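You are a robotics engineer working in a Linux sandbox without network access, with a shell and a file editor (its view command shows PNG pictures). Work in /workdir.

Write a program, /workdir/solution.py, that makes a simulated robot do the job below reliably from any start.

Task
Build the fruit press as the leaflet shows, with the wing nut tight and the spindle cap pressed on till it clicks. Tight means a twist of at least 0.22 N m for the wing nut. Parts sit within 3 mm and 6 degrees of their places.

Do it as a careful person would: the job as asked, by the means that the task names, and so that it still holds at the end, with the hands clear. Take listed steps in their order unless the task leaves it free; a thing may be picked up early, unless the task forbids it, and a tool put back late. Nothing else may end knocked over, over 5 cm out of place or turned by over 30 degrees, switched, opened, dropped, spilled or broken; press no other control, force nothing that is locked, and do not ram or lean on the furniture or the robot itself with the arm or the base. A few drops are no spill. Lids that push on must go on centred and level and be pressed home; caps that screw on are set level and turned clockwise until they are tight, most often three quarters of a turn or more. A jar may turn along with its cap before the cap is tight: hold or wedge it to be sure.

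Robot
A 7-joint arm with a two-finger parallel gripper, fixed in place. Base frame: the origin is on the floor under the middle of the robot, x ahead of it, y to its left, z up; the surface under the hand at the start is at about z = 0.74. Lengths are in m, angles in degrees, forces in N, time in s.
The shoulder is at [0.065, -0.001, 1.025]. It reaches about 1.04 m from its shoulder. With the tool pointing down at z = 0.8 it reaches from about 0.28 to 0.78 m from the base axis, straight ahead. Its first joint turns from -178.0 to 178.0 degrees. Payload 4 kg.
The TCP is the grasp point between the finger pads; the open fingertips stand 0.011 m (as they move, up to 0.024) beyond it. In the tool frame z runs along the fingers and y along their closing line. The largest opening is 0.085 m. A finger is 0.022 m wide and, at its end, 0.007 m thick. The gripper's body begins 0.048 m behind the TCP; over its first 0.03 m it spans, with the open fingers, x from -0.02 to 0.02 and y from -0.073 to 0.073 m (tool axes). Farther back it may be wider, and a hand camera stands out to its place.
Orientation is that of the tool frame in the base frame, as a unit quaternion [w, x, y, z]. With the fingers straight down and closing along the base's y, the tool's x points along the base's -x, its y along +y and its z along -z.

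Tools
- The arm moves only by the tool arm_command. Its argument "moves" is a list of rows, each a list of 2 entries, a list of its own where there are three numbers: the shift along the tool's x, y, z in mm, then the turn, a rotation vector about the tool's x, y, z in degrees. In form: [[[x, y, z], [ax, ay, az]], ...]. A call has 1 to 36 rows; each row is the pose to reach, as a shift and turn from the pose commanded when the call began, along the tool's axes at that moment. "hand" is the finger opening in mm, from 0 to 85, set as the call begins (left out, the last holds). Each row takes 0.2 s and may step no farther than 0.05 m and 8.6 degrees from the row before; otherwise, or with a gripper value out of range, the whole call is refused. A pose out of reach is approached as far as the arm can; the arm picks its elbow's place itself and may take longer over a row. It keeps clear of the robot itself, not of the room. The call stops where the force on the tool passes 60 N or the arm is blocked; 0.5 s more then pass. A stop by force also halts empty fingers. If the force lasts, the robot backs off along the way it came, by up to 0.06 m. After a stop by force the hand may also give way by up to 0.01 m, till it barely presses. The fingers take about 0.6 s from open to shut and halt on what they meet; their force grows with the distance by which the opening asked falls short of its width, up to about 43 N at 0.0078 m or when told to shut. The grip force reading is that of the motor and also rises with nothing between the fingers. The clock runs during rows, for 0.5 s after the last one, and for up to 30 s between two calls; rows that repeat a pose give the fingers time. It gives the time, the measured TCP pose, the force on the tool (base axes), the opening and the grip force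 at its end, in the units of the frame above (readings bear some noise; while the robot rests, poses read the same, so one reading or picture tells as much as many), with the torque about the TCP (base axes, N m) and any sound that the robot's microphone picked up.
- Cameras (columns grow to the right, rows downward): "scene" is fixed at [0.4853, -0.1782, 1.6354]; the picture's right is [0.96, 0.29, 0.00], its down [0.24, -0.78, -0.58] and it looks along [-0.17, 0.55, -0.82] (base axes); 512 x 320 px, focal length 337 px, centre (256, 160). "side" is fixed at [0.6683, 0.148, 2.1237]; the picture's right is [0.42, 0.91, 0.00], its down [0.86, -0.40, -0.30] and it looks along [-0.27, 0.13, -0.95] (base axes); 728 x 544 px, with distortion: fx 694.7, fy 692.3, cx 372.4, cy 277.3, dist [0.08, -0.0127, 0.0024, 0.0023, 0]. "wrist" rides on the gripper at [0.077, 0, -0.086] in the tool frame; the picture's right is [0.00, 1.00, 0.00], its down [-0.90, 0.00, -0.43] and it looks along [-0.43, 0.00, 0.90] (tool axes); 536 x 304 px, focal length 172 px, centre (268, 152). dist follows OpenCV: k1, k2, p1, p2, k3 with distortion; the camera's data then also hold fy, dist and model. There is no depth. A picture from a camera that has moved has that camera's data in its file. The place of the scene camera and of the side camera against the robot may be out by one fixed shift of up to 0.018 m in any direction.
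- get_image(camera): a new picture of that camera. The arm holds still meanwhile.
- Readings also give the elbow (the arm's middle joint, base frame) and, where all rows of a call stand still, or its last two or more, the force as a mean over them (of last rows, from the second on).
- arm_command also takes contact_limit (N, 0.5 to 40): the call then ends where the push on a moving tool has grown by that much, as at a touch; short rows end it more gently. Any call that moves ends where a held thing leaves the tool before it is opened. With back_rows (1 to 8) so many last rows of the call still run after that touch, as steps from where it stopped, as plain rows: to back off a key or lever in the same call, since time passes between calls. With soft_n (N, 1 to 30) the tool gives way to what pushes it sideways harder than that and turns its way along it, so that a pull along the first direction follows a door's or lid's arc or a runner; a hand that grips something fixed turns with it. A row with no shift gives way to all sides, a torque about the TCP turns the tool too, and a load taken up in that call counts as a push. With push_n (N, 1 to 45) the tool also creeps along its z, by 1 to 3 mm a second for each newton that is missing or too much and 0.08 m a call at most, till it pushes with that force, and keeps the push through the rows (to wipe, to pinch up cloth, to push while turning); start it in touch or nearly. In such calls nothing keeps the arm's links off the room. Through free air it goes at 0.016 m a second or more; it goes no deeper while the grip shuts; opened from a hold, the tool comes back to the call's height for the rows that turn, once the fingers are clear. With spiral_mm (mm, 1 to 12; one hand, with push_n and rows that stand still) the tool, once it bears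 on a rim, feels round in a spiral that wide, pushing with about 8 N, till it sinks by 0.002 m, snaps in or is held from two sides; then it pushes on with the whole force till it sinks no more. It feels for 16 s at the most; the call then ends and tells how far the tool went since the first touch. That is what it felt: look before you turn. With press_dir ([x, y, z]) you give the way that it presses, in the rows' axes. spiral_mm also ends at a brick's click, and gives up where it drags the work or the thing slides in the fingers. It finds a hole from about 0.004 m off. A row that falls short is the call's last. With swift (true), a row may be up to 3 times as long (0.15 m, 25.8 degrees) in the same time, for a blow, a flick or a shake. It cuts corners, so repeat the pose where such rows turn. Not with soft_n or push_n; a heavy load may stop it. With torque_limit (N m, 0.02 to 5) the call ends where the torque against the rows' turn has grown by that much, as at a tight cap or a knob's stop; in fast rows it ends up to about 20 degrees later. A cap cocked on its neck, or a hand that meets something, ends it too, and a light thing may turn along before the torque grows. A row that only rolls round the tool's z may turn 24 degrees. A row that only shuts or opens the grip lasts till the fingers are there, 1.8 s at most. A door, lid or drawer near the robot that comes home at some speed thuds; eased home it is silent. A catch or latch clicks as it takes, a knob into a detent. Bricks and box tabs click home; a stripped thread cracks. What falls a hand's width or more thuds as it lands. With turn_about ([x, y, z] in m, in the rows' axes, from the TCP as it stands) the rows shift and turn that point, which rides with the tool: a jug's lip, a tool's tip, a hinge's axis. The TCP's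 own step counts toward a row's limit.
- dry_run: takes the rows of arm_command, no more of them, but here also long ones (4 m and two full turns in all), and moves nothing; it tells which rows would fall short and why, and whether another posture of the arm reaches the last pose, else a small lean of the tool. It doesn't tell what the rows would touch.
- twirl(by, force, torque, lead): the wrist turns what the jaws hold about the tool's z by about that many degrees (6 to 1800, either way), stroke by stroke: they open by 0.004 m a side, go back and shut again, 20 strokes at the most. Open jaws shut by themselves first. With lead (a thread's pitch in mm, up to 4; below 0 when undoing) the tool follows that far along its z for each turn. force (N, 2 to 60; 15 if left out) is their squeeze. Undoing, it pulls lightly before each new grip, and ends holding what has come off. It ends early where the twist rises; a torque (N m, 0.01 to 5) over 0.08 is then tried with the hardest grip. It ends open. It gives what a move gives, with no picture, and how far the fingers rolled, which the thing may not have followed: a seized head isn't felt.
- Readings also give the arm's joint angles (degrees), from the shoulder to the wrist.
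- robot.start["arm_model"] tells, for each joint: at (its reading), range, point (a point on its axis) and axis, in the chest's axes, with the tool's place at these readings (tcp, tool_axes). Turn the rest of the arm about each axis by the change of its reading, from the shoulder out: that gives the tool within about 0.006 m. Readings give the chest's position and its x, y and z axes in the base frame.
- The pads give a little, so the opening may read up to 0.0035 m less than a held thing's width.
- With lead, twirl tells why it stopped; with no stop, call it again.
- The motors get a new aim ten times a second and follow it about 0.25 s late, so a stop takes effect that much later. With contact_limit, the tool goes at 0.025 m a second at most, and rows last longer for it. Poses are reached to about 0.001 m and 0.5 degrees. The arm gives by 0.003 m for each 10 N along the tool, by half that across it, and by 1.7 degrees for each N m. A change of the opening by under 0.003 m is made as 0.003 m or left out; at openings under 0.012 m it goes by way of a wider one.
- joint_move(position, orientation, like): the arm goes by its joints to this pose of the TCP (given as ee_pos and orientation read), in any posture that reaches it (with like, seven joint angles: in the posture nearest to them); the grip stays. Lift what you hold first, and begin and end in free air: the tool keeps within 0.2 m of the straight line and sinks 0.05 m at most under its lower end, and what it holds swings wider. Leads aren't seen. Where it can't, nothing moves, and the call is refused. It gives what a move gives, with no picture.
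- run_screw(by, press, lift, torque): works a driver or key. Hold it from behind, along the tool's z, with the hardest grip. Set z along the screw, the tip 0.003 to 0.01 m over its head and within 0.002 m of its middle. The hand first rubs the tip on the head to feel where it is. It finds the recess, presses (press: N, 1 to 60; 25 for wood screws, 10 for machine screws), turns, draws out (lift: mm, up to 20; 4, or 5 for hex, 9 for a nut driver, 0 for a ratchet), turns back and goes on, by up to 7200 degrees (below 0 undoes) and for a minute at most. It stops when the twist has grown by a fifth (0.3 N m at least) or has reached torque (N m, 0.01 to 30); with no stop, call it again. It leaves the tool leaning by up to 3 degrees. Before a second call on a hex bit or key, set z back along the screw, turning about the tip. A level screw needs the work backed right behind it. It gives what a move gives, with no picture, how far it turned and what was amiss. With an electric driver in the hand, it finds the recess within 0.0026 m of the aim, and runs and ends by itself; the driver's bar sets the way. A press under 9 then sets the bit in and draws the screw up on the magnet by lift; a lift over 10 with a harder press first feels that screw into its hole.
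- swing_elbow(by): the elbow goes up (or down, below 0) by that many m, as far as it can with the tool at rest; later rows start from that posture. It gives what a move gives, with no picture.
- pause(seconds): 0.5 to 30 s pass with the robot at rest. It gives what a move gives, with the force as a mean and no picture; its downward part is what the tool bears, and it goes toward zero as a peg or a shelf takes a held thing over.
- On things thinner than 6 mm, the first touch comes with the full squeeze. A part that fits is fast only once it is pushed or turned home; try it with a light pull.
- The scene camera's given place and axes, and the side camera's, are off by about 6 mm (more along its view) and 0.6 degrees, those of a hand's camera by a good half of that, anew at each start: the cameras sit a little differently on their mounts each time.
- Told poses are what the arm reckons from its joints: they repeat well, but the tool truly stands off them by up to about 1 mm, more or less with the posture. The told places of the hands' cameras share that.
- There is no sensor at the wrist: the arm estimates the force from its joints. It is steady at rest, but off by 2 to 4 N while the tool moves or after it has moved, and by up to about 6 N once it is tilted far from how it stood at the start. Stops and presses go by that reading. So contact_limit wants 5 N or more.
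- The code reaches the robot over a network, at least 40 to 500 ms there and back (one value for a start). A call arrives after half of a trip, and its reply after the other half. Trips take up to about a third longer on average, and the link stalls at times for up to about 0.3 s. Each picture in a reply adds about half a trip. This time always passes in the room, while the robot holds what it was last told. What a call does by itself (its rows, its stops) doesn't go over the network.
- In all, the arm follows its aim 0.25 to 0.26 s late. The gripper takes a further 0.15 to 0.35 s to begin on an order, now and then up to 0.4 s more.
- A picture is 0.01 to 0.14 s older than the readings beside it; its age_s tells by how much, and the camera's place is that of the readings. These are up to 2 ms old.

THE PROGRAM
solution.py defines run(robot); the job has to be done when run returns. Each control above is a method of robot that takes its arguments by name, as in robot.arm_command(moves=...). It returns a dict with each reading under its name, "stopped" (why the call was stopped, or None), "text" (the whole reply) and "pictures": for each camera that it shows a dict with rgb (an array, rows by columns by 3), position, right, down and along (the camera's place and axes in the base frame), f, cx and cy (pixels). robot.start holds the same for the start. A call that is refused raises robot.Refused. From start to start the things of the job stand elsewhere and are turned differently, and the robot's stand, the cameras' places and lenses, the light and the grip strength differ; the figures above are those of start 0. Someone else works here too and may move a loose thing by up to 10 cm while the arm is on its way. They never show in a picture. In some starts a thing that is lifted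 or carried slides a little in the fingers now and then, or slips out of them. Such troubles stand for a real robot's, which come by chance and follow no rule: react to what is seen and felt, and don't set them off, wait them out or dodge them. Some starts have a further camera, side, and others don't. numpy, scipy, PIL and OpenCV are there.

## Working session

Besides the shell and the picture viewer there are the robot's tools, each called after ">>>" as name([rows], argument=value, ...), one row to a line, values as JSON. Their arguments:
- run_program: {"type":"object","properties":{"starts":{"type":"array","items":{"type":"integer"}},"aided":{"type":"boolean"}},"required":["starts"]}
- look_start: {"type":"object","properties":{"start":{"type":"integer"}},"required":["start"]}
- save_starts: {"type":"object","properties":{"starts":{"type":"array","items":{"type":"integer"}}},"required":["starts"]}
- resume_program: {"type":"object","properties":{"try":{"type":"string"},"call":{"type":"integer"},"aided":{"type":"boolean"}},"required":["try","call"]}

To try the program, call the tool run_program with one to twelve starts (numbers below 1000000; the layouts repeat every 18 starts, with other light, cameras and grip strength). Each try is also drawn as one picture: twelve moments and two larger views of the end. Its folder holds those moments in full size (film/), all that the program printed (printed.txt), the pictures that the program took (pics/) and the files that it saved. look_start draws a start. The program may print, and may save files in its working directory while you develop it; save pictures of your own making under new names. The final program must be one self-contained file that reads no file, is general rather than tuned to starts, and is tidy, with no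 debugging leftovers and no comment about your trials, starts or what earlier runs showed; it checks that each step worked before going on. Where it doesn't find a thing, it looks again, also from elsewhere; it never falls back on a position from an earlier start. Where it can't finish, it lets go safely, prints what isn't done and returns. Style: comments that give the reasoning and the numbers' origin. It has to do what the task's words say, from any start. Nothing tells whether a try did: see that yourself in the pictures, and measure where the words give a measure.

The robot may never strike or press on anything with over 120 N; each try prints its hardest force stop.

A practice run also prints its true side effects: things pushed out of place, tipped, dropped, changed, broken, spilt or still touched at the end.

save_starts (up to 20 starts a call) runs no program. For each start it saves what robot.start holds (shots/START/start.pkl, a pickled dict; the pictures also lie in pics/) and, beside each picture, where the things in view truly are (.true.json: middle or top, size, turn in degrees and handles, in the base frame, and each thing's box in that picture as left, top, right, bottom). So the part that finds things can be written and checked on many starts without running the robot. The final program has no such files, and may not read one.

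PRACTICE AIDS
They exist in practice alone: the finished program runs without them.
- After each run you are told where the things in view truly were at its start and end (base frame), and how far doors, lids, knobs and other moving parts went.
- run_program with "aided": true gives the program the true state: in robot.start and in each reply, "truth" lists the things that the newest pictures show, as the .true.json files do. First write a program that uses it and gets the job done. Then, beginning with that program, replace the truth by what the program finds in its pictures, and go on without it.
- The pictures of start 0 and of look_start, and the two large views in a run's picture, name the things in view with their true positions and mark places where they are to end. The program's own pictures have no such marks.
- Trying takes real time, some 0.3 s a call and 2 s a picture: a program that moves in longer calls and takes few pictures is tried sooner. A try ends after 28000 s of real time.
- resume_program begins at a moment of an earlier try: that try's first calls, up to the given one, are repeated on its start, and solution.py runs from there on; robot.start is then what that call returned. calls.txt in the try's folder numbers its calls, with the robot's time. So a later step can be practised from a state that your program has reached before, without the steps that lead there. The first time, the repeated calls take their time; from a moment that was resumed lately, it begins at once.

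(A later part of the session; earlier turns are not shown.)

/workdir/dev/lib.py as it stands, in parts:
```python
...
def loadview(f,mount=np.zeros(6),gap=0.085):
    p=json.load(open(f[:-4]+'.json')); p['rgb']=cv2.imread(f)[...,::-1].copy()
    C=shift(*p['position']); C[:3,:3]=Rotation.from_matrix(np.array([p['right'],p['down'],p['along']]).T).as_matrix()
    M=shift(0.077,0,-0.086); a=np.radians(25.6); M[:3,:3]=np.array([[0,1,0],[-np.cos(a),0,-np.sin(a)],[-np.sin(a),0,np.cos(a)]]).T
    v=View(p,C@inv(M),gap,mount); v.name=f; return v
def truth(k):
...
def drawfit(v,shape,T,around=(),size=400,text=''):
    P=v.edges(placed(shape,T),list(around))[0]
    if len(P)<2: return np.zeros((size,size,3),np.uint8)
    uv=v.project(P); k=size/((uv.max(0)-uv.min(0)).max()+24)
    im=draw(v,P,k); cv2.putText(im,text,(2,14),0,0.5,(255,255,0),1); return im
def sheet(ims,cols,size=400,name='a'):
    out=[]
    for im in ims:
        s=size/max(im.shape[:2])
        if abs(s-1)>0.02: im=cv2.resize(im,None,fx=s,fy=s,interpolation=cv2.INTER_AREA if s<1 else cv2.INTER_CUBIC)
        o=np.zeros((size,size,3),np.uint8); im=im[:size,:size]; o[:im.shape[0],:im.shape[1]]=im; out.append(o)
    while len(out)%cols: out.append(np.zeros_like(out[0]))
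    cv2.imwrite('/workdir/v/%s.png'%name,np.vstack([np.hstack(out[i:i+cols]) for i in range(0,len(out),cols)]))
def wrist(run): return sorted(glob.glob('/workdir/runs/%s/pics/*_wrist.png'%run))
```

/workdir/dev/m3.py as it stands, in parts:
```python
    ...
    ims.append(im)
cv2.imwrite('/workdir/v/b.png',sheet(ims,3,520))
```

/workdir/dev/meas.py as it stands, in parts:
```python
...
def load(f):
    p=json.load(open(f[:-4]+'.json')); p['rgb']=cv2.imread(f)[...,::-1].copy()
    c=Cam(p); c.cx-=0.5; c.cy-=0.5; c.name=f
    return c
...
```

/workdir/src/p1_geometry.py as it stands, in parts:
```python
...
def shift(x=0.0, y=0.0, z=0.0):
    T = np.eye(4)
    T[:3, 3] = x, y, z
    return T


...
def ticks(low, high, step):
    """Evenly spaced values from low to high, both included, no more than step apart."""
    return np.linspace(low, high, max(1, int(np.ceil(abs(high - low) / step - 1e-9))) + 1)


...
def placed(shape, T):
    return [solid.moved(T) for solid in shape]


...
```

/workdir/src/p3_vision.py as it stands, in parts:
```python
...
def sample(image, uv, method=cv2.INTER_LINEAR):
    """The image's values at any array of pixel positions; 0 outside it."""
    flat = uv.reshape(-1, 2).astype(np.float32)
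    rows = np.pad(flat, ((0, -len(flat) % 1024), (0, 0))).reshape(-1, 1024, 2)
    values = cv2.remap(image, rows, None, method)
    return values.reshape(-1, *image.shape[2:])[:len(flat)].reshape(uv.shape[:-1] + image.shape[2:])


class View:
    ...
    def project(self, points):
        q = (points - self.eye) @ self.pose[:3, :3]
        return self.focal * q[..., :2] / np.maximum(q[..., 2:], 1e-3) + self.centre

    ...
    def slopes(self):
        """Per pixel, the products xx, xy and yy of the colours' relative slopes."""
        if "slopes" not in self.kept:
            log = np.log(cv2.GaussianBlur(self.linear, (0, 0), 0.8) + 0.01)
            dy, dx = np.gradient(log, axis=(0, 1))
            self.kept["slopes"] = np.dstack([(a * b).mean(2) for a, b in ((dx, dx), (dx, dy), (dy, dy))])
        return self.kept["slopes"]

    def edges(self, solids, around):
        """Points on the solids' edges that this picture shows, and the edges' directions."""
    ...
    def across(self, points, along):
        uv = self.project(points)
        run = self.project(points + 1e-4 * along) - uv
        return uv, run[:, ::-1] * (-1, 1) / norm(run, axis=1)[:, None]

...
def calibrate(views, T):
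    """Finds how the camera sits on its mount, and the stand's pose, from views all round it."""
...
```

```bash
cd /workdir && cat dev/base.py dev/hand.py dev/e13.py; ls runs
```

```text
import numpy as np, cv2, pickle, json, time
from scipy.spatial.transform import Rotation as Rot

def quat_R(q):
    return Rot.from_quat([q[1], q[2], q[3], q[0]]).as_matrix()
def R_quat(R):
    x,y,z,w = Rot.from_matrix(R).as_quat()
    return [float(w),float(x),float(y),float(z)]
def rz(a):
    c,s=np.cos(np.radians(a)),np.sin(np.radians(a))
    return np.array([[c,-s,0],[s,c,0],[0,0,1.]])
DOWN=np.array([[-1.,0,0],[0,1,0],[0,0,-1]])
def down(yaw,pitch=0):
    # yaw: heading (camera looks outward along it); pitch>0 tilts fingers toward heading
    return rz(yaw)@Rot.from_euler('y',-pitch,degrees=True).as_matrix()@DOWN

class Cam:
    def __init__(s,p):
        s.rgb=p.get('rgb'); s.pos=np.array(p['position'],float)
        s.R=np.array([p['right'],p['down'],p['along']],float)
        s.fx=p['f']; s.fy=p.get('fy',p['f']); s.cx=p['cx']; s.cy=p['cy']
        s.dist=np.array(p.get('dist',[0]*5),float)
    def project(s,P):
        q=(np.asarray(P,float)-s.pos)@s.R.T
        x=q[...,0]/q[...,2]; y=q[...,1]/q[...,2]
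        if s.dist.any():
            k1,k2,p1,p2,k3=s.dist; r2=x*x+y*y; g=1+r2*(k1+r2*(k2+r2*k3))
            x,y=x*g+2*p1*x*y+p2*(r2+2*x*x), y*g+p1*(r2+2*y*y)+2*p2*x*y
        return np.stack([s.fx*x+s.cx,s.fy*y+s.cy],-1)
    def ray(s,uv):
        uv=np.asarray(uv,float)
        x=(uv[...,0]-s.cx)/s.fx; y=(uv[...,1]-s.cy)/s.fy
        if s.dist.any():
            x0,y0=x.copy(),y.copy(); k1,k2,p1,p2,k3=s.dist
            for _ in range(8):
                r2=x*x+y*y; g=1+r2*(k1+r2*(k2+r2*k3))
                x,y=(x0-2*p1*x*y-p2*(r2+2*x*x))/g,(y0-p1*(r2+2*y*y)-2*p2*x*y)/g
        return np.stack([x,y,np.ones_like(x)],-1)@s.R
    def on_z(s,uv,z):
        d=s.ray(uv); return s.pos+d*((z-s.pos[2])/d[...,2])[...,None]
def triang(obs):
    A=np.zeros((3,3)); b=np.zeros(3)
    for c,uv in obs:
        d=c.ray(uv); d=d/np.linalg.norm(d); M=np.eye(3)-np.outer(d,d); A+=M; b+=M@c.pos
    return np.linalg.solve(A,b)

class Arm:
    def __init__(s,robot):
        s.robot=robot; s.r=robot.start
        s.p=np.array(s.r['ee_pos'],float); s.R=quat_R(s.r['orientation'])
    def meas(s):
        return np.array(s.r['ee_pos'],float),quat_R(s.r['orientation'])
    def rows(s,poses):
        return [[(1000*s.R.T@(p-s.p)).tolist(), Rot.from_matrix(s.R.T@R).as_rotvec(degrees=True).tolist()] for p,R in poses]
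    def path(s,p,R,step=0.04,turn=8.0,p0=None,R0=None):
        p0=s.p if p0 is None else p0; R0=s.R if R0 is None else R0
        rv=Rot.from_matrix(R0.T@R).as_rotvec()
        n=max(1,int(np.ceil(max(np.linalg.norm(p-p0)/step,np.degrees(np.linalg.norm(rv))/turn))))
        return [(p0+(p-p0)*k/n,R0@Rot.from_rotvec(rv*k/n).as_matrix()) for k in range(1,n+1)]
    def run(s,poses,**kw):
        for i in range(0,len(poses),20):
            ch=poses[i:i+20]
            s.r=s.robot.arm_command(moves=s.rows(ch),**kw)
            if s.r['stopped'] or any(k in kw for k in('push_n','soft_n')):
                s.p,s.R=s.meas()
                if s.r['stopped']: return s.r
            else: s.p,s.R=ch[-1]
        return s.r
    def go(s,p,R=None,step=0.04,hold=0,**kw):
        p=np.array(p,float); R=s.R if R is None else R
        return s.run(s.path(p,R,step)+[(p,R)]*hold,**kw)
    def pic(s,cam='wrist'):
        r=s.robot.get_image(camera=cam)
        return r['pictures'][cam]

SH=np.array([0.06,0,1.025])
def lean_R(psi,lean=(0,0)):
    """heading psi, tool z tipped toward the horizontal vector lean (deg)"""
    return Rot.from_rotvec([lean[1],-lean[0],0],degrees=True).as_matrix()@rz(psi)@DOWN
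def split_R(R):
    z=R[:,2]; h=np.hypot(z[0],z[1]); a=np.degrees(np.arctan2(h,-z[2]))
    lean=z[:2]/h*a if h>1e-9 else np.zeros(2)
    M=Rot.from_rotvec([lean[1],-lean[0],0],degrees=True).as_matrix().T@R@DOWN.T
    return np.degrees(np.arctan2(M[1,0],M[0,0])),lean
def posture(p,R):
    W=p-0.3095*R[:,2]; v=W-SH; d=np.linalg.norm(v); u=v/d
    dd=min(d,0.7349); a,b=0.4208,0.3143
    x=(a*a-b*b+dd*dd)/(2*dd); n=np.array([0,0,1.])-u[2]*u; n/=np.linalg.norm(n)
    E=SH+u*x+n*np.sqrt(max(a*a-x*x,0)); f=W-E; f/=np.linalg.norm(f)
    return d,np.degrees(np.arccos(f@R[:,2])),np.degrees(np.arctan2(f@R[:,1],f@R[:,0]))
def wrap(a): return (a+180)%360-180
def travel(a,p,R,hold=0,step=0.04,**kw):
    p=np.array(p,float)
    s0,l0=split_R(a.R); s1,l1=split_R(R)
    j0=a.r['joint angles'][6]; j1=posture(p,R)[2]
    az=lambda q:np.degrees(np.arctan2(q[1],q[0]-0.06))
    want=(j1-j0)+az(p)-az(a.p)
    ds=want+wrap(s1-s0-want)
    n=max(1,int(np.ceil(max(np.linalg.norm(p-a.p)/step,(abs(ds)+np.linalg.norm(l1-l0))/8))))
    poses=[(a.p+(p-a.p)*k/n,lean_R(s0+ds*k/n,l0+(l1-l0)*k/n)) for k in range(1,n+1)]
    r=a.run(poses+[(p,R)]*hold,**kw)
    pm,Rm=a.meas()
    if np.linalg.norm(pm-a.p)>0.004: print('short',pm-a.p,r['text']); a.p,a.R=pm,Rm
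    return r
def err(a):
    pm,Rm=a.meas()
    return np.round(1000*(pm-a.p),1),np.round(Rot.from_matrix(Rm@a.R.T).as_rotvec(degrees=True),2)
class Hand:
    def __init__(s,robot):
        s.robot=robot; s.take(robot.start); s.p,s.R=s.pm,s.Rm
    def take(s,r):
        s.r=r; s.pm=np.array(r['ee_pos'],float); s.Rm=quat_R(r['orientation']); s.f=np.array(r['ft_force']); return r
    def sync(s,r): s.take(r); s.p,s.R=s.pm,s.Rm; return r
    def send(s,poses,**kw):
        for i in range(0,len(poses),36):
            rows=[[(1000*s.R.T@(p-s.p)).tolist(), Rot.from_matrix(s.R.T@R).as_rotvec(degrees=True).tolist()] for p,R in poses[i:i+36]]
            s.take(s.robot.arm_command(moves=rows,**kw)); s.p,s.R=poses[i:i+36][-1]
            if s.r['stopped'] or 'push_n' in kw or 'soft_n' in kw or 'out of reach' in s.r['text']:
                s.p,s.R=s.pm,s.Rm; break
            if np.linalg.norm(s.pm-s.p)<0.002:
                s.p=s.p+0.2*(s.pm-s.p); s.R=Rot.from_rotvec(0.2*Rot.from_matrix(s.Rm@s.R.T).as_rotvec()).as_matrix()@s.R
        return s.r
    def line(s,p,R=None,step=0.04,hold=0,**kw):
        p=np.array(p,float); R=s.R if R is None else R
        rv=Rot.from_matrix(s.R.T@R).as_rotvec()
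        n=max(1,int(np.ceil(max(np.linalg.norm(p-s.p)/step,np.degrees(np.linalg.norm(rv))/8))))
        return s.send([(s.p+(p-s.p)*k/n,s.R@Rot.from_rotvec(rv*k/n).as_matrix()) for k in range(1,n+1)]+[(p,R)]*hold,**kw)
    def travel(s,p,R,**kw):
        p=np.array(p,float); s0,l0=split_R(s.R); s1,l1=split_R(R)
        az=lambda q:np.degrees(np.arctan2(q[1],q[0]-0.06))
        want=(posture(p,R)[2]-s.r['joint angles'][6])+az(p)-az(s.p)
        ds=want+wrap(s1-s0-want)
        n=max(1,int(np.ceil(max(np.linalg.norm(p-s.p)/0.04,(abs(ds)+np.linalg.norm(l1-l0))/8))))
        return s.send([(s.p+(p-s.p)*k/n,lean_R(s0+ds*k/n,l0+(l1-l0)*k/n)) for k in range(1,n+1)],**kw)
    def err(s,p,R): return np.round(1000*(s.pm-p),1),np.round(Rot.from_matrix(s.Rm@R.T).as_rotvec(degrees=True),2)
    def grip(s,mm): return s.send([(s.p,s.R)],hand=mm)
    def up(s,z,**kw): return s.line([s.p[0],s.p[1],z],**kw)
    def log(s,name):
        r=s.r; say(name,'t',r['t'],r['ee_pos'],'F',r['ft_force'],'T',r['ft_torque'],'gap',r['finger_gap'],r['grasp_force'],'j7',r['joint angles'][6],[l.replace('the force on the tool changed by as much as was asked','CONTACT').replace("; the commanded pose now lies on the row's line, as far along as the tool got",'') for l in r['text'].split('\n') if l.split(':')[0] not in('t','ee_pos','orientation','ft_force','ft_torque','finger_gap','grasp_force','joint angles','elbow','chest position','chest axes',"joints allow a turn about the tool's z of",'mean force')])
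    def pic(s,cam='wrist'):
        r=s.robot.get_image(camera=cam); s.truth=r.get('truth'); return r['pictures'][cam]
    def true(s,name):
        t=s.truth['things'] if isinstance(s.truth,dict) else s.truth
        return [x for x in t if x['name']==name]
def say(*a):
    with open('log.txt','a') as f: print(*a,file=f)
def U(a): return rz(a)[:,0]
def Z(z): return np.array([0,0,z])
def brief(ts): return [(t['centre'],t['yaw'],t['tilt'],t['foot_top_z']) for t in ts]
S=np.array([0.3468,0.4883,0]); SYAW=-45
def fitlean(p,psi,pitch=0):
    out=np.array([p[0]-0.06,p[1]]); out/=np.linalg.norm(out)
    for l in range(0,30,2):
        R=Rot.from_rotvec([out[1]*l,-out[0]*l,0],degrees=True).as_matrix()@down(psi,pitch)
        if posture(p,R)[0]<0.725: return R
def run(robot):
    h=Hand(robot); T=[]
    az0=np.degrees(np.arctan2(h.p[1],h.p[0])); azs=[5,27,49,71,93]
    if az0>49: azs=azs[::-1]
    for a in azs:
        R=down(a-90,-8); cam=0.60*U(a)+Z(1.11); p=cam-R@[0.077,0,-0.086]
        h.travel(p,R); h.pic(); T+=h.true('press stand'); h.log('survey')
    t=T[0]; S=np.array(t['centre'])+0.013*U(t['yaw']+90); S[2]=0; az=np.degrees(np.arctan2(S[1],S[0]-0.06))
    for j7,r,z in ((135,0,0.99),(45,0,0.99),(-45,0,0.99),(-135,0,0.99),(-90,0.075,0.92),(0,0.075,0.92),(90,0.075,0.92)):
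        psi=j7-180+az; p=S-r*U(psi)+Z(z); R=fitlean(p,psi)
        if r: h.travel(S-r*U(psi)+Z(0.99),fitlean(S-r*U(psi)+Z(0.99),psi)); h.line(p,R)
        else: h.travel(p,R)
        h.pic(); h.log('stand')
        if r: h.line(S-r*U(psi)+Z(0.99),fitlean(S-r*U(psi)+Z(0.99),psi))
002_start0
003_start0
005_start0
006_start0
007_start0
007_start5
008_start0
009_start0
010_start0
011_start0
012_start0
013_start0
014_start0
015_start1
015_start11
015_start2
015_start4
015_start5
015_start7
```

View /workdir/start0/pics/000_scene.png

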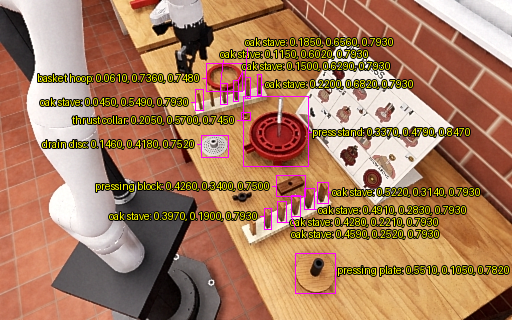

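View /workdir/start0/pics/000_side.png

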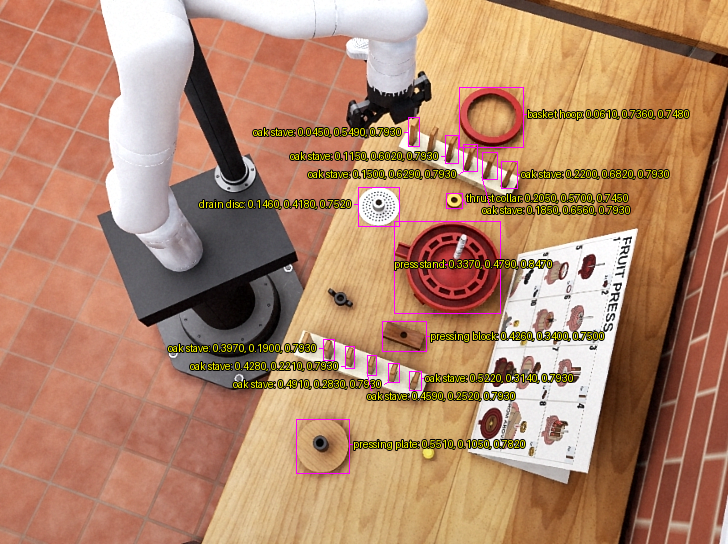

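```bash
cd /workdir && cat dev/e6.py dev/e7.py dev/e8.py dev/e12.py; ls runs/008_start0 runs/008_start0/pics | head -80; python3 -c "
import pickle
s=pickle.load(open('shots/0/start.pkl','rb'))
for k,v in s.items():
    if k!='pictures': print(k,v)
"
```

```text
def run(robot):
    h=Hand(robot)
    D=np.array([0.1464,0.4187,0])
    R=down(150,38); off=-0.006*U(150)
    h.travel(D+Z(0.9),R,hand=50); h.line(D+off+Z(0.7715),R,step=0.02)
    h.grip(0); h.log('gripped'); h.up(1.0); R=down(100,38); off=-0.006*U(100)
    h.travel(S+off+Z(1.0),R); h.line(S+off+Z(0.992),R)
    h.line(S+off+Z(0.805),R,step=0.01,contact_limit=8); h.log('seat')
    h.grip(36); h.line(h.p-0.04*R[:,2],R); h.up(1.0)
    A=np.array([0.5223,0.3143,0]); B=np.array([0.2203,0.6823,0])
    Ps=[(A-0.044*k*U(45),45) for k in range(6)]+[(B-0.044*k*U(37.1),37) for k in range(6)]
    for k,(P,ry) in enumerate(Ps):
        slot=15+30*k; g=0.014; ox=0.0085
        pit=-12 if (k%6)<2 else 0
        R=down(ry+180,pit); Rv=down(ry+180)
        sg=1 if np.cos(np.radians(slot-55))>0.3 else -1     # camera outside on the far side, else inside
        o=sg*ox*Rv[:,0]-0.0237*R[:,2]
        h.travel(P+o+Z(0.90),R,hand=36)
        h.line(P+o+Z(0.841-g),R,step=0.02); h.grip(0); h.log('stave grip')
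        h.up(h.p[2]+0.03,step=0.01); h.up(1.0)
        hd=slot+180 if sg>0 else slot
        R=down(hd,pit); T=S+(0.058+ox)*U(slot)-0.0237*R[:,2]; z0=0.796+0.095-g
        h.travel(S+0.12*U(slot)+Z(1.0) if 100<slot<370 else S+0.06*U(slot)+Z(1.0) ,R) if False else None
        h.up(1.08); h.travel(T+Z(1.06),R); h.line(T+Z(z0+0.003),R); h.log('over slot')
        h.line(T+Z(z0-0.02),R,step=0.002,contact_limit=10); h.log('in'); say('slot',slot,'depth',round((T[2]+z0-h.pm[2])*1000,1))
        if k in(1,11): h.pic()
        h.grip(24); h.up(0.98,step=0.02); h.log('out'); h.up(1.0)
    h.pic(); say(brief(h.true('oak stave')))
    H=np.array([0.0612,0.7358,0]); R=down(170,0); y=R[:,1]; y=y*np.sign(-y@H)
    h.travel(H+0.061*y+Z(0.9),R,hand=36); h.line(H+0.061*y+Z(0.80),R); h.pic(); say(brief(h.true('basket hoop')))
    h.line(H+0.061*y+Z(0.757-0.012+0.0237),R,step=0.01); h.grip(0); h.log('hoop'); h.up(0.85,step=0.02); h.pic(); h.log('hoop up'); say(brief(h.true('basket hoop')))
    h.up(0.95); h.travel([0.15,0.55,1.02],R); h.travel(S+0.061*y+Z(1.01),R); h.line(S+0.061*y+Z(0.92),R); h.pic(); say(brief(h.true('basket hoop')))
    h.line(S+0.061*y+Z(0.885),R,step=0.002,contact_limit=10); h.log('hoop on'); h.pic(); say(brief(h.true('basket hoop')))
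    h.grip(24); h.up(1.0); h.pic(); say(brief(h.true('basket hoop')),brief(h.true('oak stave')))
def run(robot):
    h=Hand(robot)
    P=np.array([0.5517,0.1042,0]); R=down(150,38); off=-0.003*U(150)
    h.travel([0.3,0.3,1.05],down(150),hand=45)
    h.travel(P+off+Z(0.92),R); h.line(P+off+Z(0.828),R,step=0.02); h.pic(); say(brief(h.true('pressing plate')))
    h.grip(0); h.log('plate'); h.up(1.06); R=down(100,38); off=-0.003*U(100)
    h.travel(S+off+Z(1.06),R); h.line(S+off+Z(1.047),R); h.pic(); say(brief(h.true('pressing plate')))
    h.line(S+off+Z(0.885),R,step=0.01,contact_limit=8); h.log('seat'); h.pic(); say(brief(h.true('pressing plate')))
    h.grip(36); h.line(h.p-0.04*R[:,2],R); h.up(1.02)
    P=np.array([0.4268,0.340,0]); R=down(-136+360)
    h.travel(P+Z(0.95),R,hand=50); h.line(P+Z(0.80),R); h.pic(); say(brief(h.true('pressing block')))
    h.line(P+Z(0.7665),R,step=0.02); h.grip(0); h.log('block'); h.up(1.0); R=down(135)
    h.travel(S+Z(1.0),R); h.line(S+Z(0.985),R); h.pic(); say(brief(h.true('pressing block')))
    h.line(S+Z(0.91),R,step=0.005,contact_limit=8); h.log('seat'); h.grip(42); h.up(1.0); h.pic(); say(brief(h.true('pressing block')))
    P=np.array([0.2052,0.570,0]); R=down(135)
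    h.travel(P+Z(1.0),R,hand=46); h.line(P+Z(0.80),R); h.pic(); say(brief(h.true('thrust collar')))
    h.line(P+Z(0.7655),R,step=0.02); h.grip(0); h.log('collar'); h.up(1.0)
    h.travel(S+Z(1.0),R); h.line(S+Z(0.984),R); h.pic(); say(brief(h.true('thrust collar')))
    h.line(S+Z(0.93),R,step=0.005,contact_limit=8); h.log('seat'); h.grip(42); h.up(1.0); h.pic(); say(brief(h.true('thrust collar')))
    P=np.array([0.3012,0.2578,0]); R=down(205)
    h.travel(P+Z(1.0),R,hand=40); h.line(P+Z(0.80),R); h.pic()
    h.line(P+Z(0.7665),R,step=0.02); h.grip(0); h.log('nut'); h.up(1.0); h.pic()
    R=down(30); h.travel(S+Z(1.0),R); h.line(S+Z(0.985),R); h.pic()
    h.line(S+Z(0.94),R,step=0.002,contact_limit=8); h.log('nut on'); h.pic()
def roll(h,deg,step=20,**kw):
    n=int(np.ceil(abs(deg)/step)); p,R=h.p,h.R
    return h.send([(p,R@rz(deg*k/n)) for k in range(1,n+1)],**kw)
def run(robot):
    h=Hand(robot); h.log('start')
    for k in range(24):
        s0=split_R(h.Rm)[0]
        roll(h,180,step=15,push_n=6,torque_limit=0.3); turned=wrap(s0-split_R(h.Rm)[0]-90)+90
        h.log('turn %d %.0f'%(k,turned))
        if h.r['stopped']: break
        z=h.pm[2]; psi=split_R(h.Rm)[0]
        h.grip(70); roll(h,-180); h.line(S+Z(z),down(psi+180)); h.grip(0); h.log('regrip')
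    h.pic()
    for k in range(5):
        roll(h,3,step=3); h.log('more'); 
    h.grip(50); h.log('open'); h.up(1.0); h.pic()
    # cap
    c=Cam(h.pic('side')); im=c.rgb.astype(float); yel=cv2.GaussianBlur(np.minimum(im[...,0],im[...,1])-im[...,2],(0,0),2); v,u=np.unravel_index(yel.argmax(),yel.shape)
    P=c.on_z([u,v],0.755); say('cap',P); P[2]=0; R=down(205)
    h.travel(P+Z(1.0),R,hand=50); 
    for k in range(2):
        h.line(P+Z(0.82),R); p=h.pic(); c=Cam(p); x=np.array([2.67,-0.63,0.12,-5.83,4.9,-6.52])*1e-3
        c.cx-=.5;c.cy-=.5;c.pos=c.pos+x[:3]@c.R; c.R=Rot.from_rotvec(x[3:]).as_matrix().T@c.R
        im=c.rgb.astype(float); m=(im[...,1]>0.85*im[...,0])&(im[...,1]-im[...,2]>90)
        n,l,st,ce=cv2.connectedComponentsWithStats(m.astype(np.uint8)); i=1+st[1:,4].argmax(); P=c.on_z(ce[i],0.756); say('cap',P,st[i]); P[2]=0
    h.line(P+Z(0.80),R); h.line(P+Z(0.7665),R,step=0.02); h.grip(0); h.log('cap'); h.up(1.0); h.pic()
    R=down(200); h.travel(S+Z(1.0),R); h.line(S+Z(0.986),R); h.pic()
    h.line(S+Z(0.955),R,step=0.002,contact_limit=8); h.log('cap on'); h.pic()
    for k in range(9):
        h.line(h.p-Z(0.0015),R,hold=1); h.log('press')
        if h.f[2]>35: break
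    h.pic(); h.up(h.pm[2]+0.001); h.log('ease'); h.grip(36); h.up(1.0); h.pic(); h.travel(S+Z(0.99)-0.05*U(200),down(200,40)); h.pic()
def roll(h,deg,step=20,**kw):
    n=int(np.ceil(abs(deg)/step)); p,R=h.p,h.R
    return h.send([(p,R@rz(deg*k/n)) for k in range(1,n+1)],**kw)
def pick(h,P,R,zg,op,zup,name,off=0):
    for k in range(3):
        h.travel(P+off+Z(0.93),R,hand=op); h.line(P+off+Z(zg),R,step=0.02); h.grip(0); h.log(name); h.up(zup); h.log('lifted')
        if h.r['finger_gap']>0.01 and not h.r['stopped']: return
def run(robot):
    h=Hand(robot)
    P=np.array([0.5517,0.1042,0]); R=down(150,38); off=-0.003*U(150)
    h.travel([0.3,0.3,1.05],down(150),hand=45)
    pick(h,P,R,0.828,45,1.06,'plate',off); R=down(100,38); off=-0.003*U(100)
    h.travel(S+off+Z(1.06),R); h.line(S+off+Z(1.047),R)
    h.line(S+off+Z(0.885),R,step=0.01,contact_limit=8); h.log('seat')
    h.grip(36); h.line(h.p-0.04*R[:,2],R); h.up(1.02)
    pick(h,np.array([0.4268,0.340,0]),down(-136+360),0.7665,50,1.0,'block'); R=down(135)
    h.travel(S+Z(1.0),R); h.line(S+Z(0.985),R)
    h.line(S+Z(0.91),R,step=0.005,contact_limit=8); h.log('seat'); h.grip(42); h.up(1.0)
    h.travel(np.array([0.2052,0.570,1.0]),R)
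    pick(h,np.array([0.2052,0.570,0]),R,0.7655,46,1.0,'collar')
    h.travel(S+Z(1.0),R); h.line(S+Z(0.984),R)
    h.line(S+Z(0.93),R,step=0.005,contact_limit=8); h.log('seat'); h.grip(42); h.up(1.0)
    h.travel(np.array([0.3012,0.2578,1.0]),down(205))
    pick(h,np.array([0.3012,0.2578,0]),down(205),0.7665,40,1.0,'nut')
    R=down(30); h.travel(S+Z(1.0),R); h.line(S+Z(0.985),R); h.pic()
    h.line(S+Z(0.94),R,step=0.002,contact_limit=8); h.log('nut on'); h.pic()
    z0=h.pm[2]; total=0
    def screw(deg,step,lead=0.00175,**kw):
        n=int(np.ceil(abs(deg)/step)); p,R=h.p,h.R
        return h.send([(p-Z(lead*deg/360*k/n),R@rz(deg*k/n)) for k in range(1,n+1)],**kw)
    def back(deg):
        z=h.pm[2]; h.grip(70); h.sync(h.r); h.log('opened'); psi=split_R(h.R)[0]
        screw(-deg,24,0); h.log('back'); h.line(S+Z(z),down(psi+deg)); h.grip(0); h.log('regrip')
    h.line(h.p-Z(0.001))
    for k,deg in enumerate((180,360,360,360,360,360)):
        s0=split_R(h.Rm)[0]
        screw(deg,20,torque_limit=0.3); h.log('turn %d %.0f'%(k,wrap(s0-split_R(h.Rm)[0]))); total+=deg
        if h.r['stopped']: break
        back(deg)
    h.pic(); say(brief(h.true('pressing block')),brief(h.true('press stand')))
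    hi=0
    for k in range(70):
        if h.r['joint angles'][6]<-140: back(180)
        s0=split_R(h.Rm)[0]; st=4 if hi else 8
        h.send([(h.p-Z(0.00175*st/360),h.R@rz(st))]*2); total+=wrap(s0-split_R(h.Rm)[0]); say('more %.1f'%total,h.r['ee_pos'][2],h.r['ft_force'][2],h.r['ft_torque'][2],h.r['finger_gap'],[l for l in h.r['text'].split('\n') if 'heard' in l])
        if abs(h.r['ft_torque'][2])>0.17:
            hi+=1; h.pic(); say(brief(h.true('pressing block')),brief(h.true('press stand')))
        if abs(h.r['ft_torque'][2])>0.7 or hi>14: break
    h.grip(50); h.log('open'); h.up(1.0); h.pic(); say(brief(h.true('pressing block')),brief(h.true('press stand')))
runs/008_start0:
calls.txt
film
film.png
log.txt
pics
printed.txt
solution.py

runs/008_start0/pics:
000_scene.json
000_scene.png
000_side.json
000_side.png
000_wrist.json
000_wrist.png
041_wrist.json
041_wrist.png
186_wrist.json
186_wrist.png
190_wrist.json
190_wrist.png
194_wrist.json
194_wrist.png
198_wrist.json
198_wrist.png
204_wrist.json
204_wrist.png
206_wrist.json
206_wrist.png
209_wrist.json
209_wrist.png
stopped None
text t: 0.0
ee_pos: [0.1236, 0.4433, 1.0448]
orientation: [0.0, 0.0, 1.0, 0.001]
ft_force: [0.0, 0.0, 0.0]
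ft_torque: [0.0, 0.0, 0.0]
finger_gap: 0.0851
grasp_force: 0.0
joint angles: [81.4, 19.5, -0.3, 82.9, 0.1, 77.6, 98.3]
elbow: [0.0859, 0.1381, 1.422]
chest position: [0.0001, -0.0, 1.0249]
chest axes: [[1.0, 0.0004, 0.0], [-0.0004, 1.0, 0.0], [0.0, 0.0, 1.0]]
t 0.0
ee_pos [0.1236, 0.4433, 1.0448]
orientation [0.0, 0.0, 1.0, 0.001]
ft_force [0.0, 0.0, 0.0]
ft_torque [0.0, 0.0, 0.0]
finger_gap 0.0851
grasp_force 0.0
joint angles [81.4, 19.5, -0.3, 82.9, 0.1, 77.6, 98.3]
elbow [0.0859, 0.1381, 1.422]
chest position [0.0001, -0.0, 1.0249]
chest axes [[1.0, 0.0004, 0.0], [-0.0004, 1.0, 0.0], [0.0, 0.0, 1.0]]
arm_model {'at': [81.43, 19.46, -0.27, 82.88, 0.07, 77.58, 98.3], 'range': [[-175.0, 175.0], [-126.0, 126.0], [-175.0, 175.0], [2.0, 145.0], [-175.0, 175.0], [-117.0, 117.0], [-175.0, 175.0]], 'point': [[0.06, 0.0, -0.1284], [0.0653, -0.0008, 0.0], [0.0821, 0.0676, 0.1984], [0.0862, 0.1378, 0.3967], [0.1092, 0.3402, 0.3522], [0.124, 0.4426, 0.3296], [0.1238, 0.4429, 0.1621]], 'axis': [[0.0, 0.0, 1.0], [-0.9888, 0.149, 0.0], [-0.0496, -0.3295, -0.9429], [-0.9895, 0.1445, 0.0016], [-0.1409, -0.9667, 0.2137], [-0.9895, 0.1443, 0.0004], [0.0002, -0.0015, 1.0]], 'slides': [False, False, False, False, False, False, False], 'tcp': [0.1238, 0.4431, 0.0201], 'tool_axes': [[-1.0, -0.0001, 0.0002], [-0.0001, 1.0, 0.0015], [-0.0002, 0.0015, -1.0]]}
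```

```bash
cd /workdir/dev && cat > t3.py <<'EOF'
from lib import *
cal={}
for k in (1,2,4,5,7,11):
    vs=[loadview(f) for f in wrist('015_start%d'%k)[1:]]; tr=truth(k)
    m,T,sh=calibrate([vs[i] for i in (1,2,3,5,6,7,8,9,10,11)],tr['stand'][0]); cal[k]=(m,T)
pickle.dump(cal,open('cal.pkl','wb'))
ims=[]
for k in (1,4,7):
    for f in wrist('015_start%d'%k)[2:5]: ims.append(cv2.imread(f))
cv2.imwrite('/workdir/v/a.png',np.vstack([np.hstack(ims[i:i+3]) for i in (0,3,6)]))
EOF
python3 t3.py
```

```text
(no output)
```

View /workdir/v/a.png

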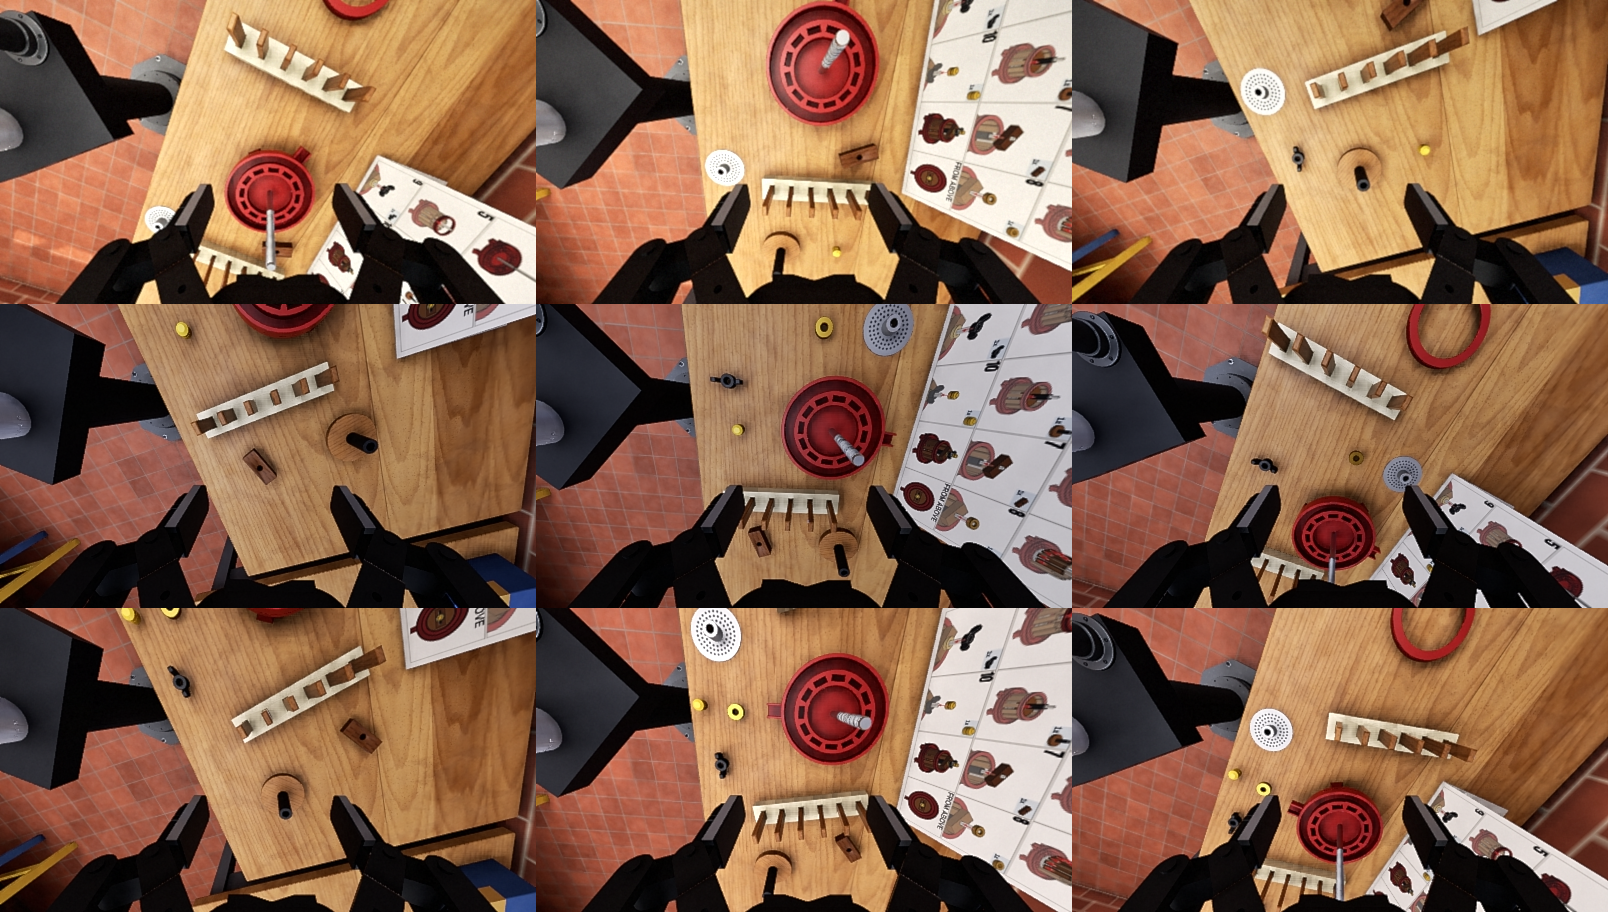

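```bash
cd /workdir/dev && cat > t4.py <<'EOF'
from lib import *
cal=pickle.load(open('cal.pkl','rb'))
ims=[]
for k in (1,4,7):
    m,S=cal[k]; vs=[loadview(f,m) for f in wrist('015_start%d'%k)[1:6]]; tr=truth(k)
    st=tr['stave']
    # racks from true staves
    groups=[]
    for s in st:
        for g in groups:
            if abs((inv(g[0])@s)[1,3])<0.01: g.append(s); break
        else: groups.append([s])
    for g in groups:
        xs=sorted((inv(g[0])@s)[0,3] for s in g)
        if xs[-1]-xs[0]<0.21: continue
        R=g[0]@shift((xs[0]+xs[-1])/2,0,-0.006)
        around=[x for p in POCKETS for x in placed(SHAPES['stave'],R@p)]
        best=[]
        def sc(L,W,H):
            shape=[Box((L,W,H),shift(z=H/2))]; t=0
            for v in vs:
                p,a=v.edges(placed(shape,R),around)
                if len(p)<10: continue
                uv,n=v.across(p,a); e=(sample(v.slopes(),uv)*np.c_[n[:,0]**2,2*n.prod(1),n[:,1]**2]).sum(-1); s=np.sqrt(np.maximum(e,0)); t+=(s/(s+0.12)).mean()
            return t
        x=[0.262,0.044,0.02]
        for it in range(2):
            x[1]=max(ticks(0.026,0.05,0.001),key=lambda w:sc(x[0],w,x[2])); x[0]=max(ticks(0.23,0.28,0.001),key=lambda w:sc(w,x[1],x[2])); x[2]=max(ticks(0.012,0.028,0.001),key=lambda w:sc(x[0],x[1],w))
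        print(k,np.round(xs,4),R[2,3],np.round(x,4))
        v=min(vs,key=lambda v:norm(v.project(R[:3,3])-[268,90]))
        ims.append(drawfit(v,[Box(x,shift(z=x[2]/2))]+[x for p in POCKETS for x in placed(SHAPES['stave'],p)],R,size=600))
sheet(ims[:4],2,600)
EOF
python3 t4.py
```

```text
1 [-0.2199 -0.1322 -0.0877 -0.0446  0.    ] 0.74 [0.264 0.05  0.02 ]
4 [-0.2206 -0.1322 -0.0877 -0.0446  0.    ] 0.74 [0.264 0.05  0.022]
7 [-0.2196 -0.1324 -0.0881 -0.0438  0.    ] 0.74 [0.267 0.05  0.021]
```

View /workdir/v/a.png

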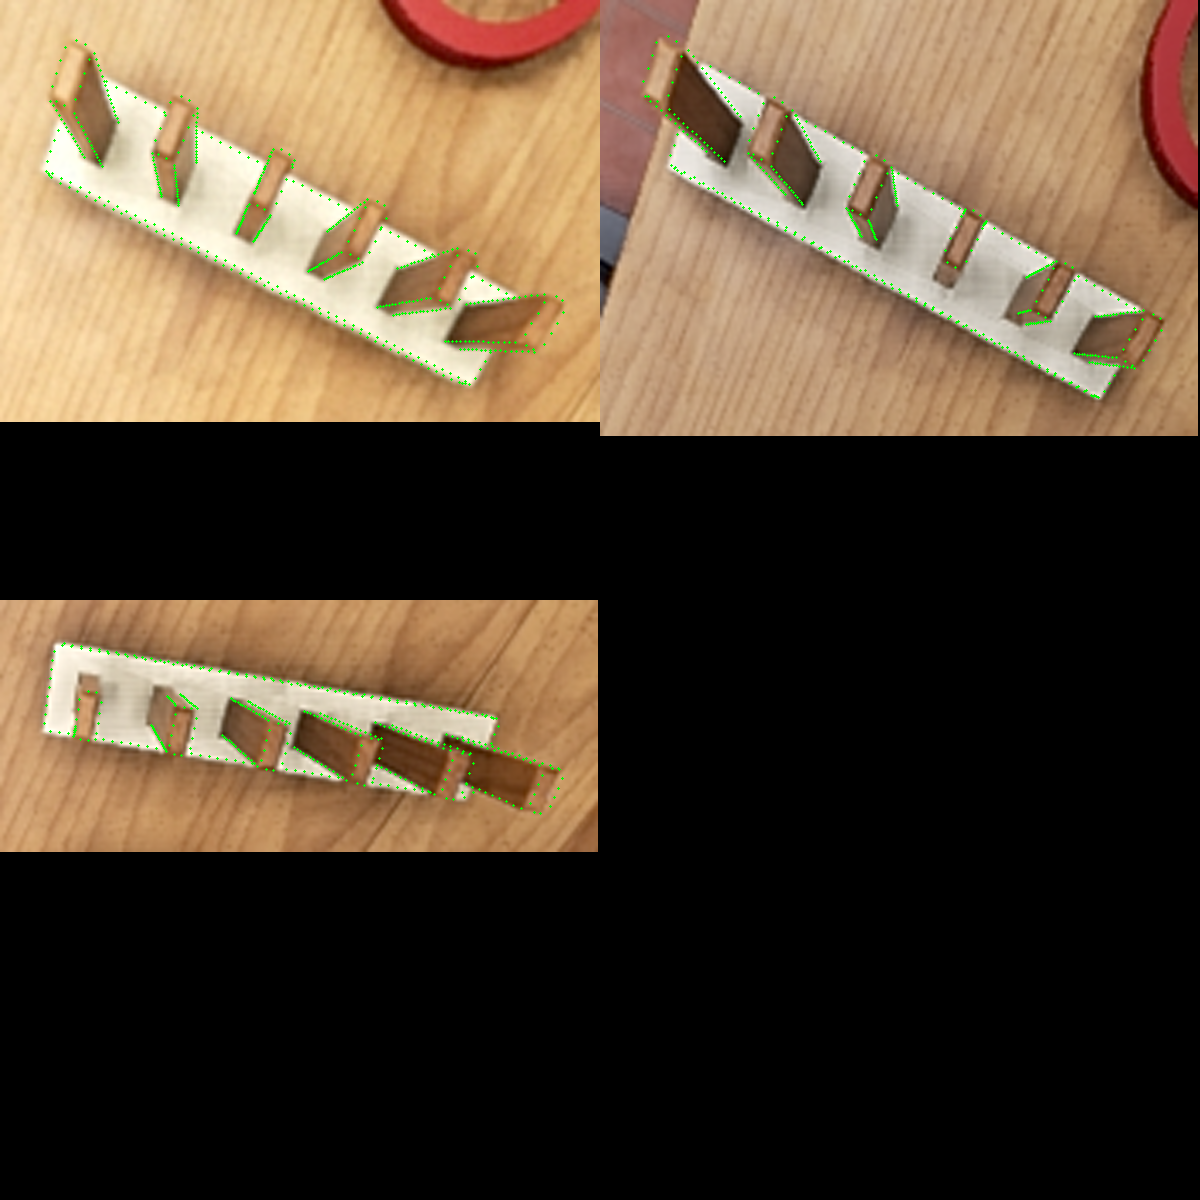

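```bash
cd /workdir/dev && cat > t5.py <<'EOF'
from lib import *
cal=pickle.load(open('cal.pkl','rb'))
ims=[]
for k in (1,4):
    m,S=cal[k]; vs=[loadview(f,m) for f in wrist('015_start%d'%k)[0:]]
    for i,v in enumerate(vs[:12]):
        im=v.rgb[...,::-1].copy(); cv2.putText(im,'%d'%i,(5,20),0,0.7,(0,255,0),2); ims.append(im)
    break
cv2.imwrite('/workdir/v/a.png',np.vstack([np.hstack(ims[i:i+3]) for i in (0,3,6,9)]))
ims=[]
for k in range(18):
    im=cv2.imread('/workdir/shots/%d/pics/000_scene.png'%k); cv2.putText(im,'%d'%k,(5,20),0,0.7,(0,255,0),2); ims.append(im[:,100:])
cv2.imwrite('/workdir/v/b.png',np.vstack([np.hstack(ims[i:i+4]) for i in (0,4,8,12)]))
EOF
python3 t5.py
```

```text
(no output)
```

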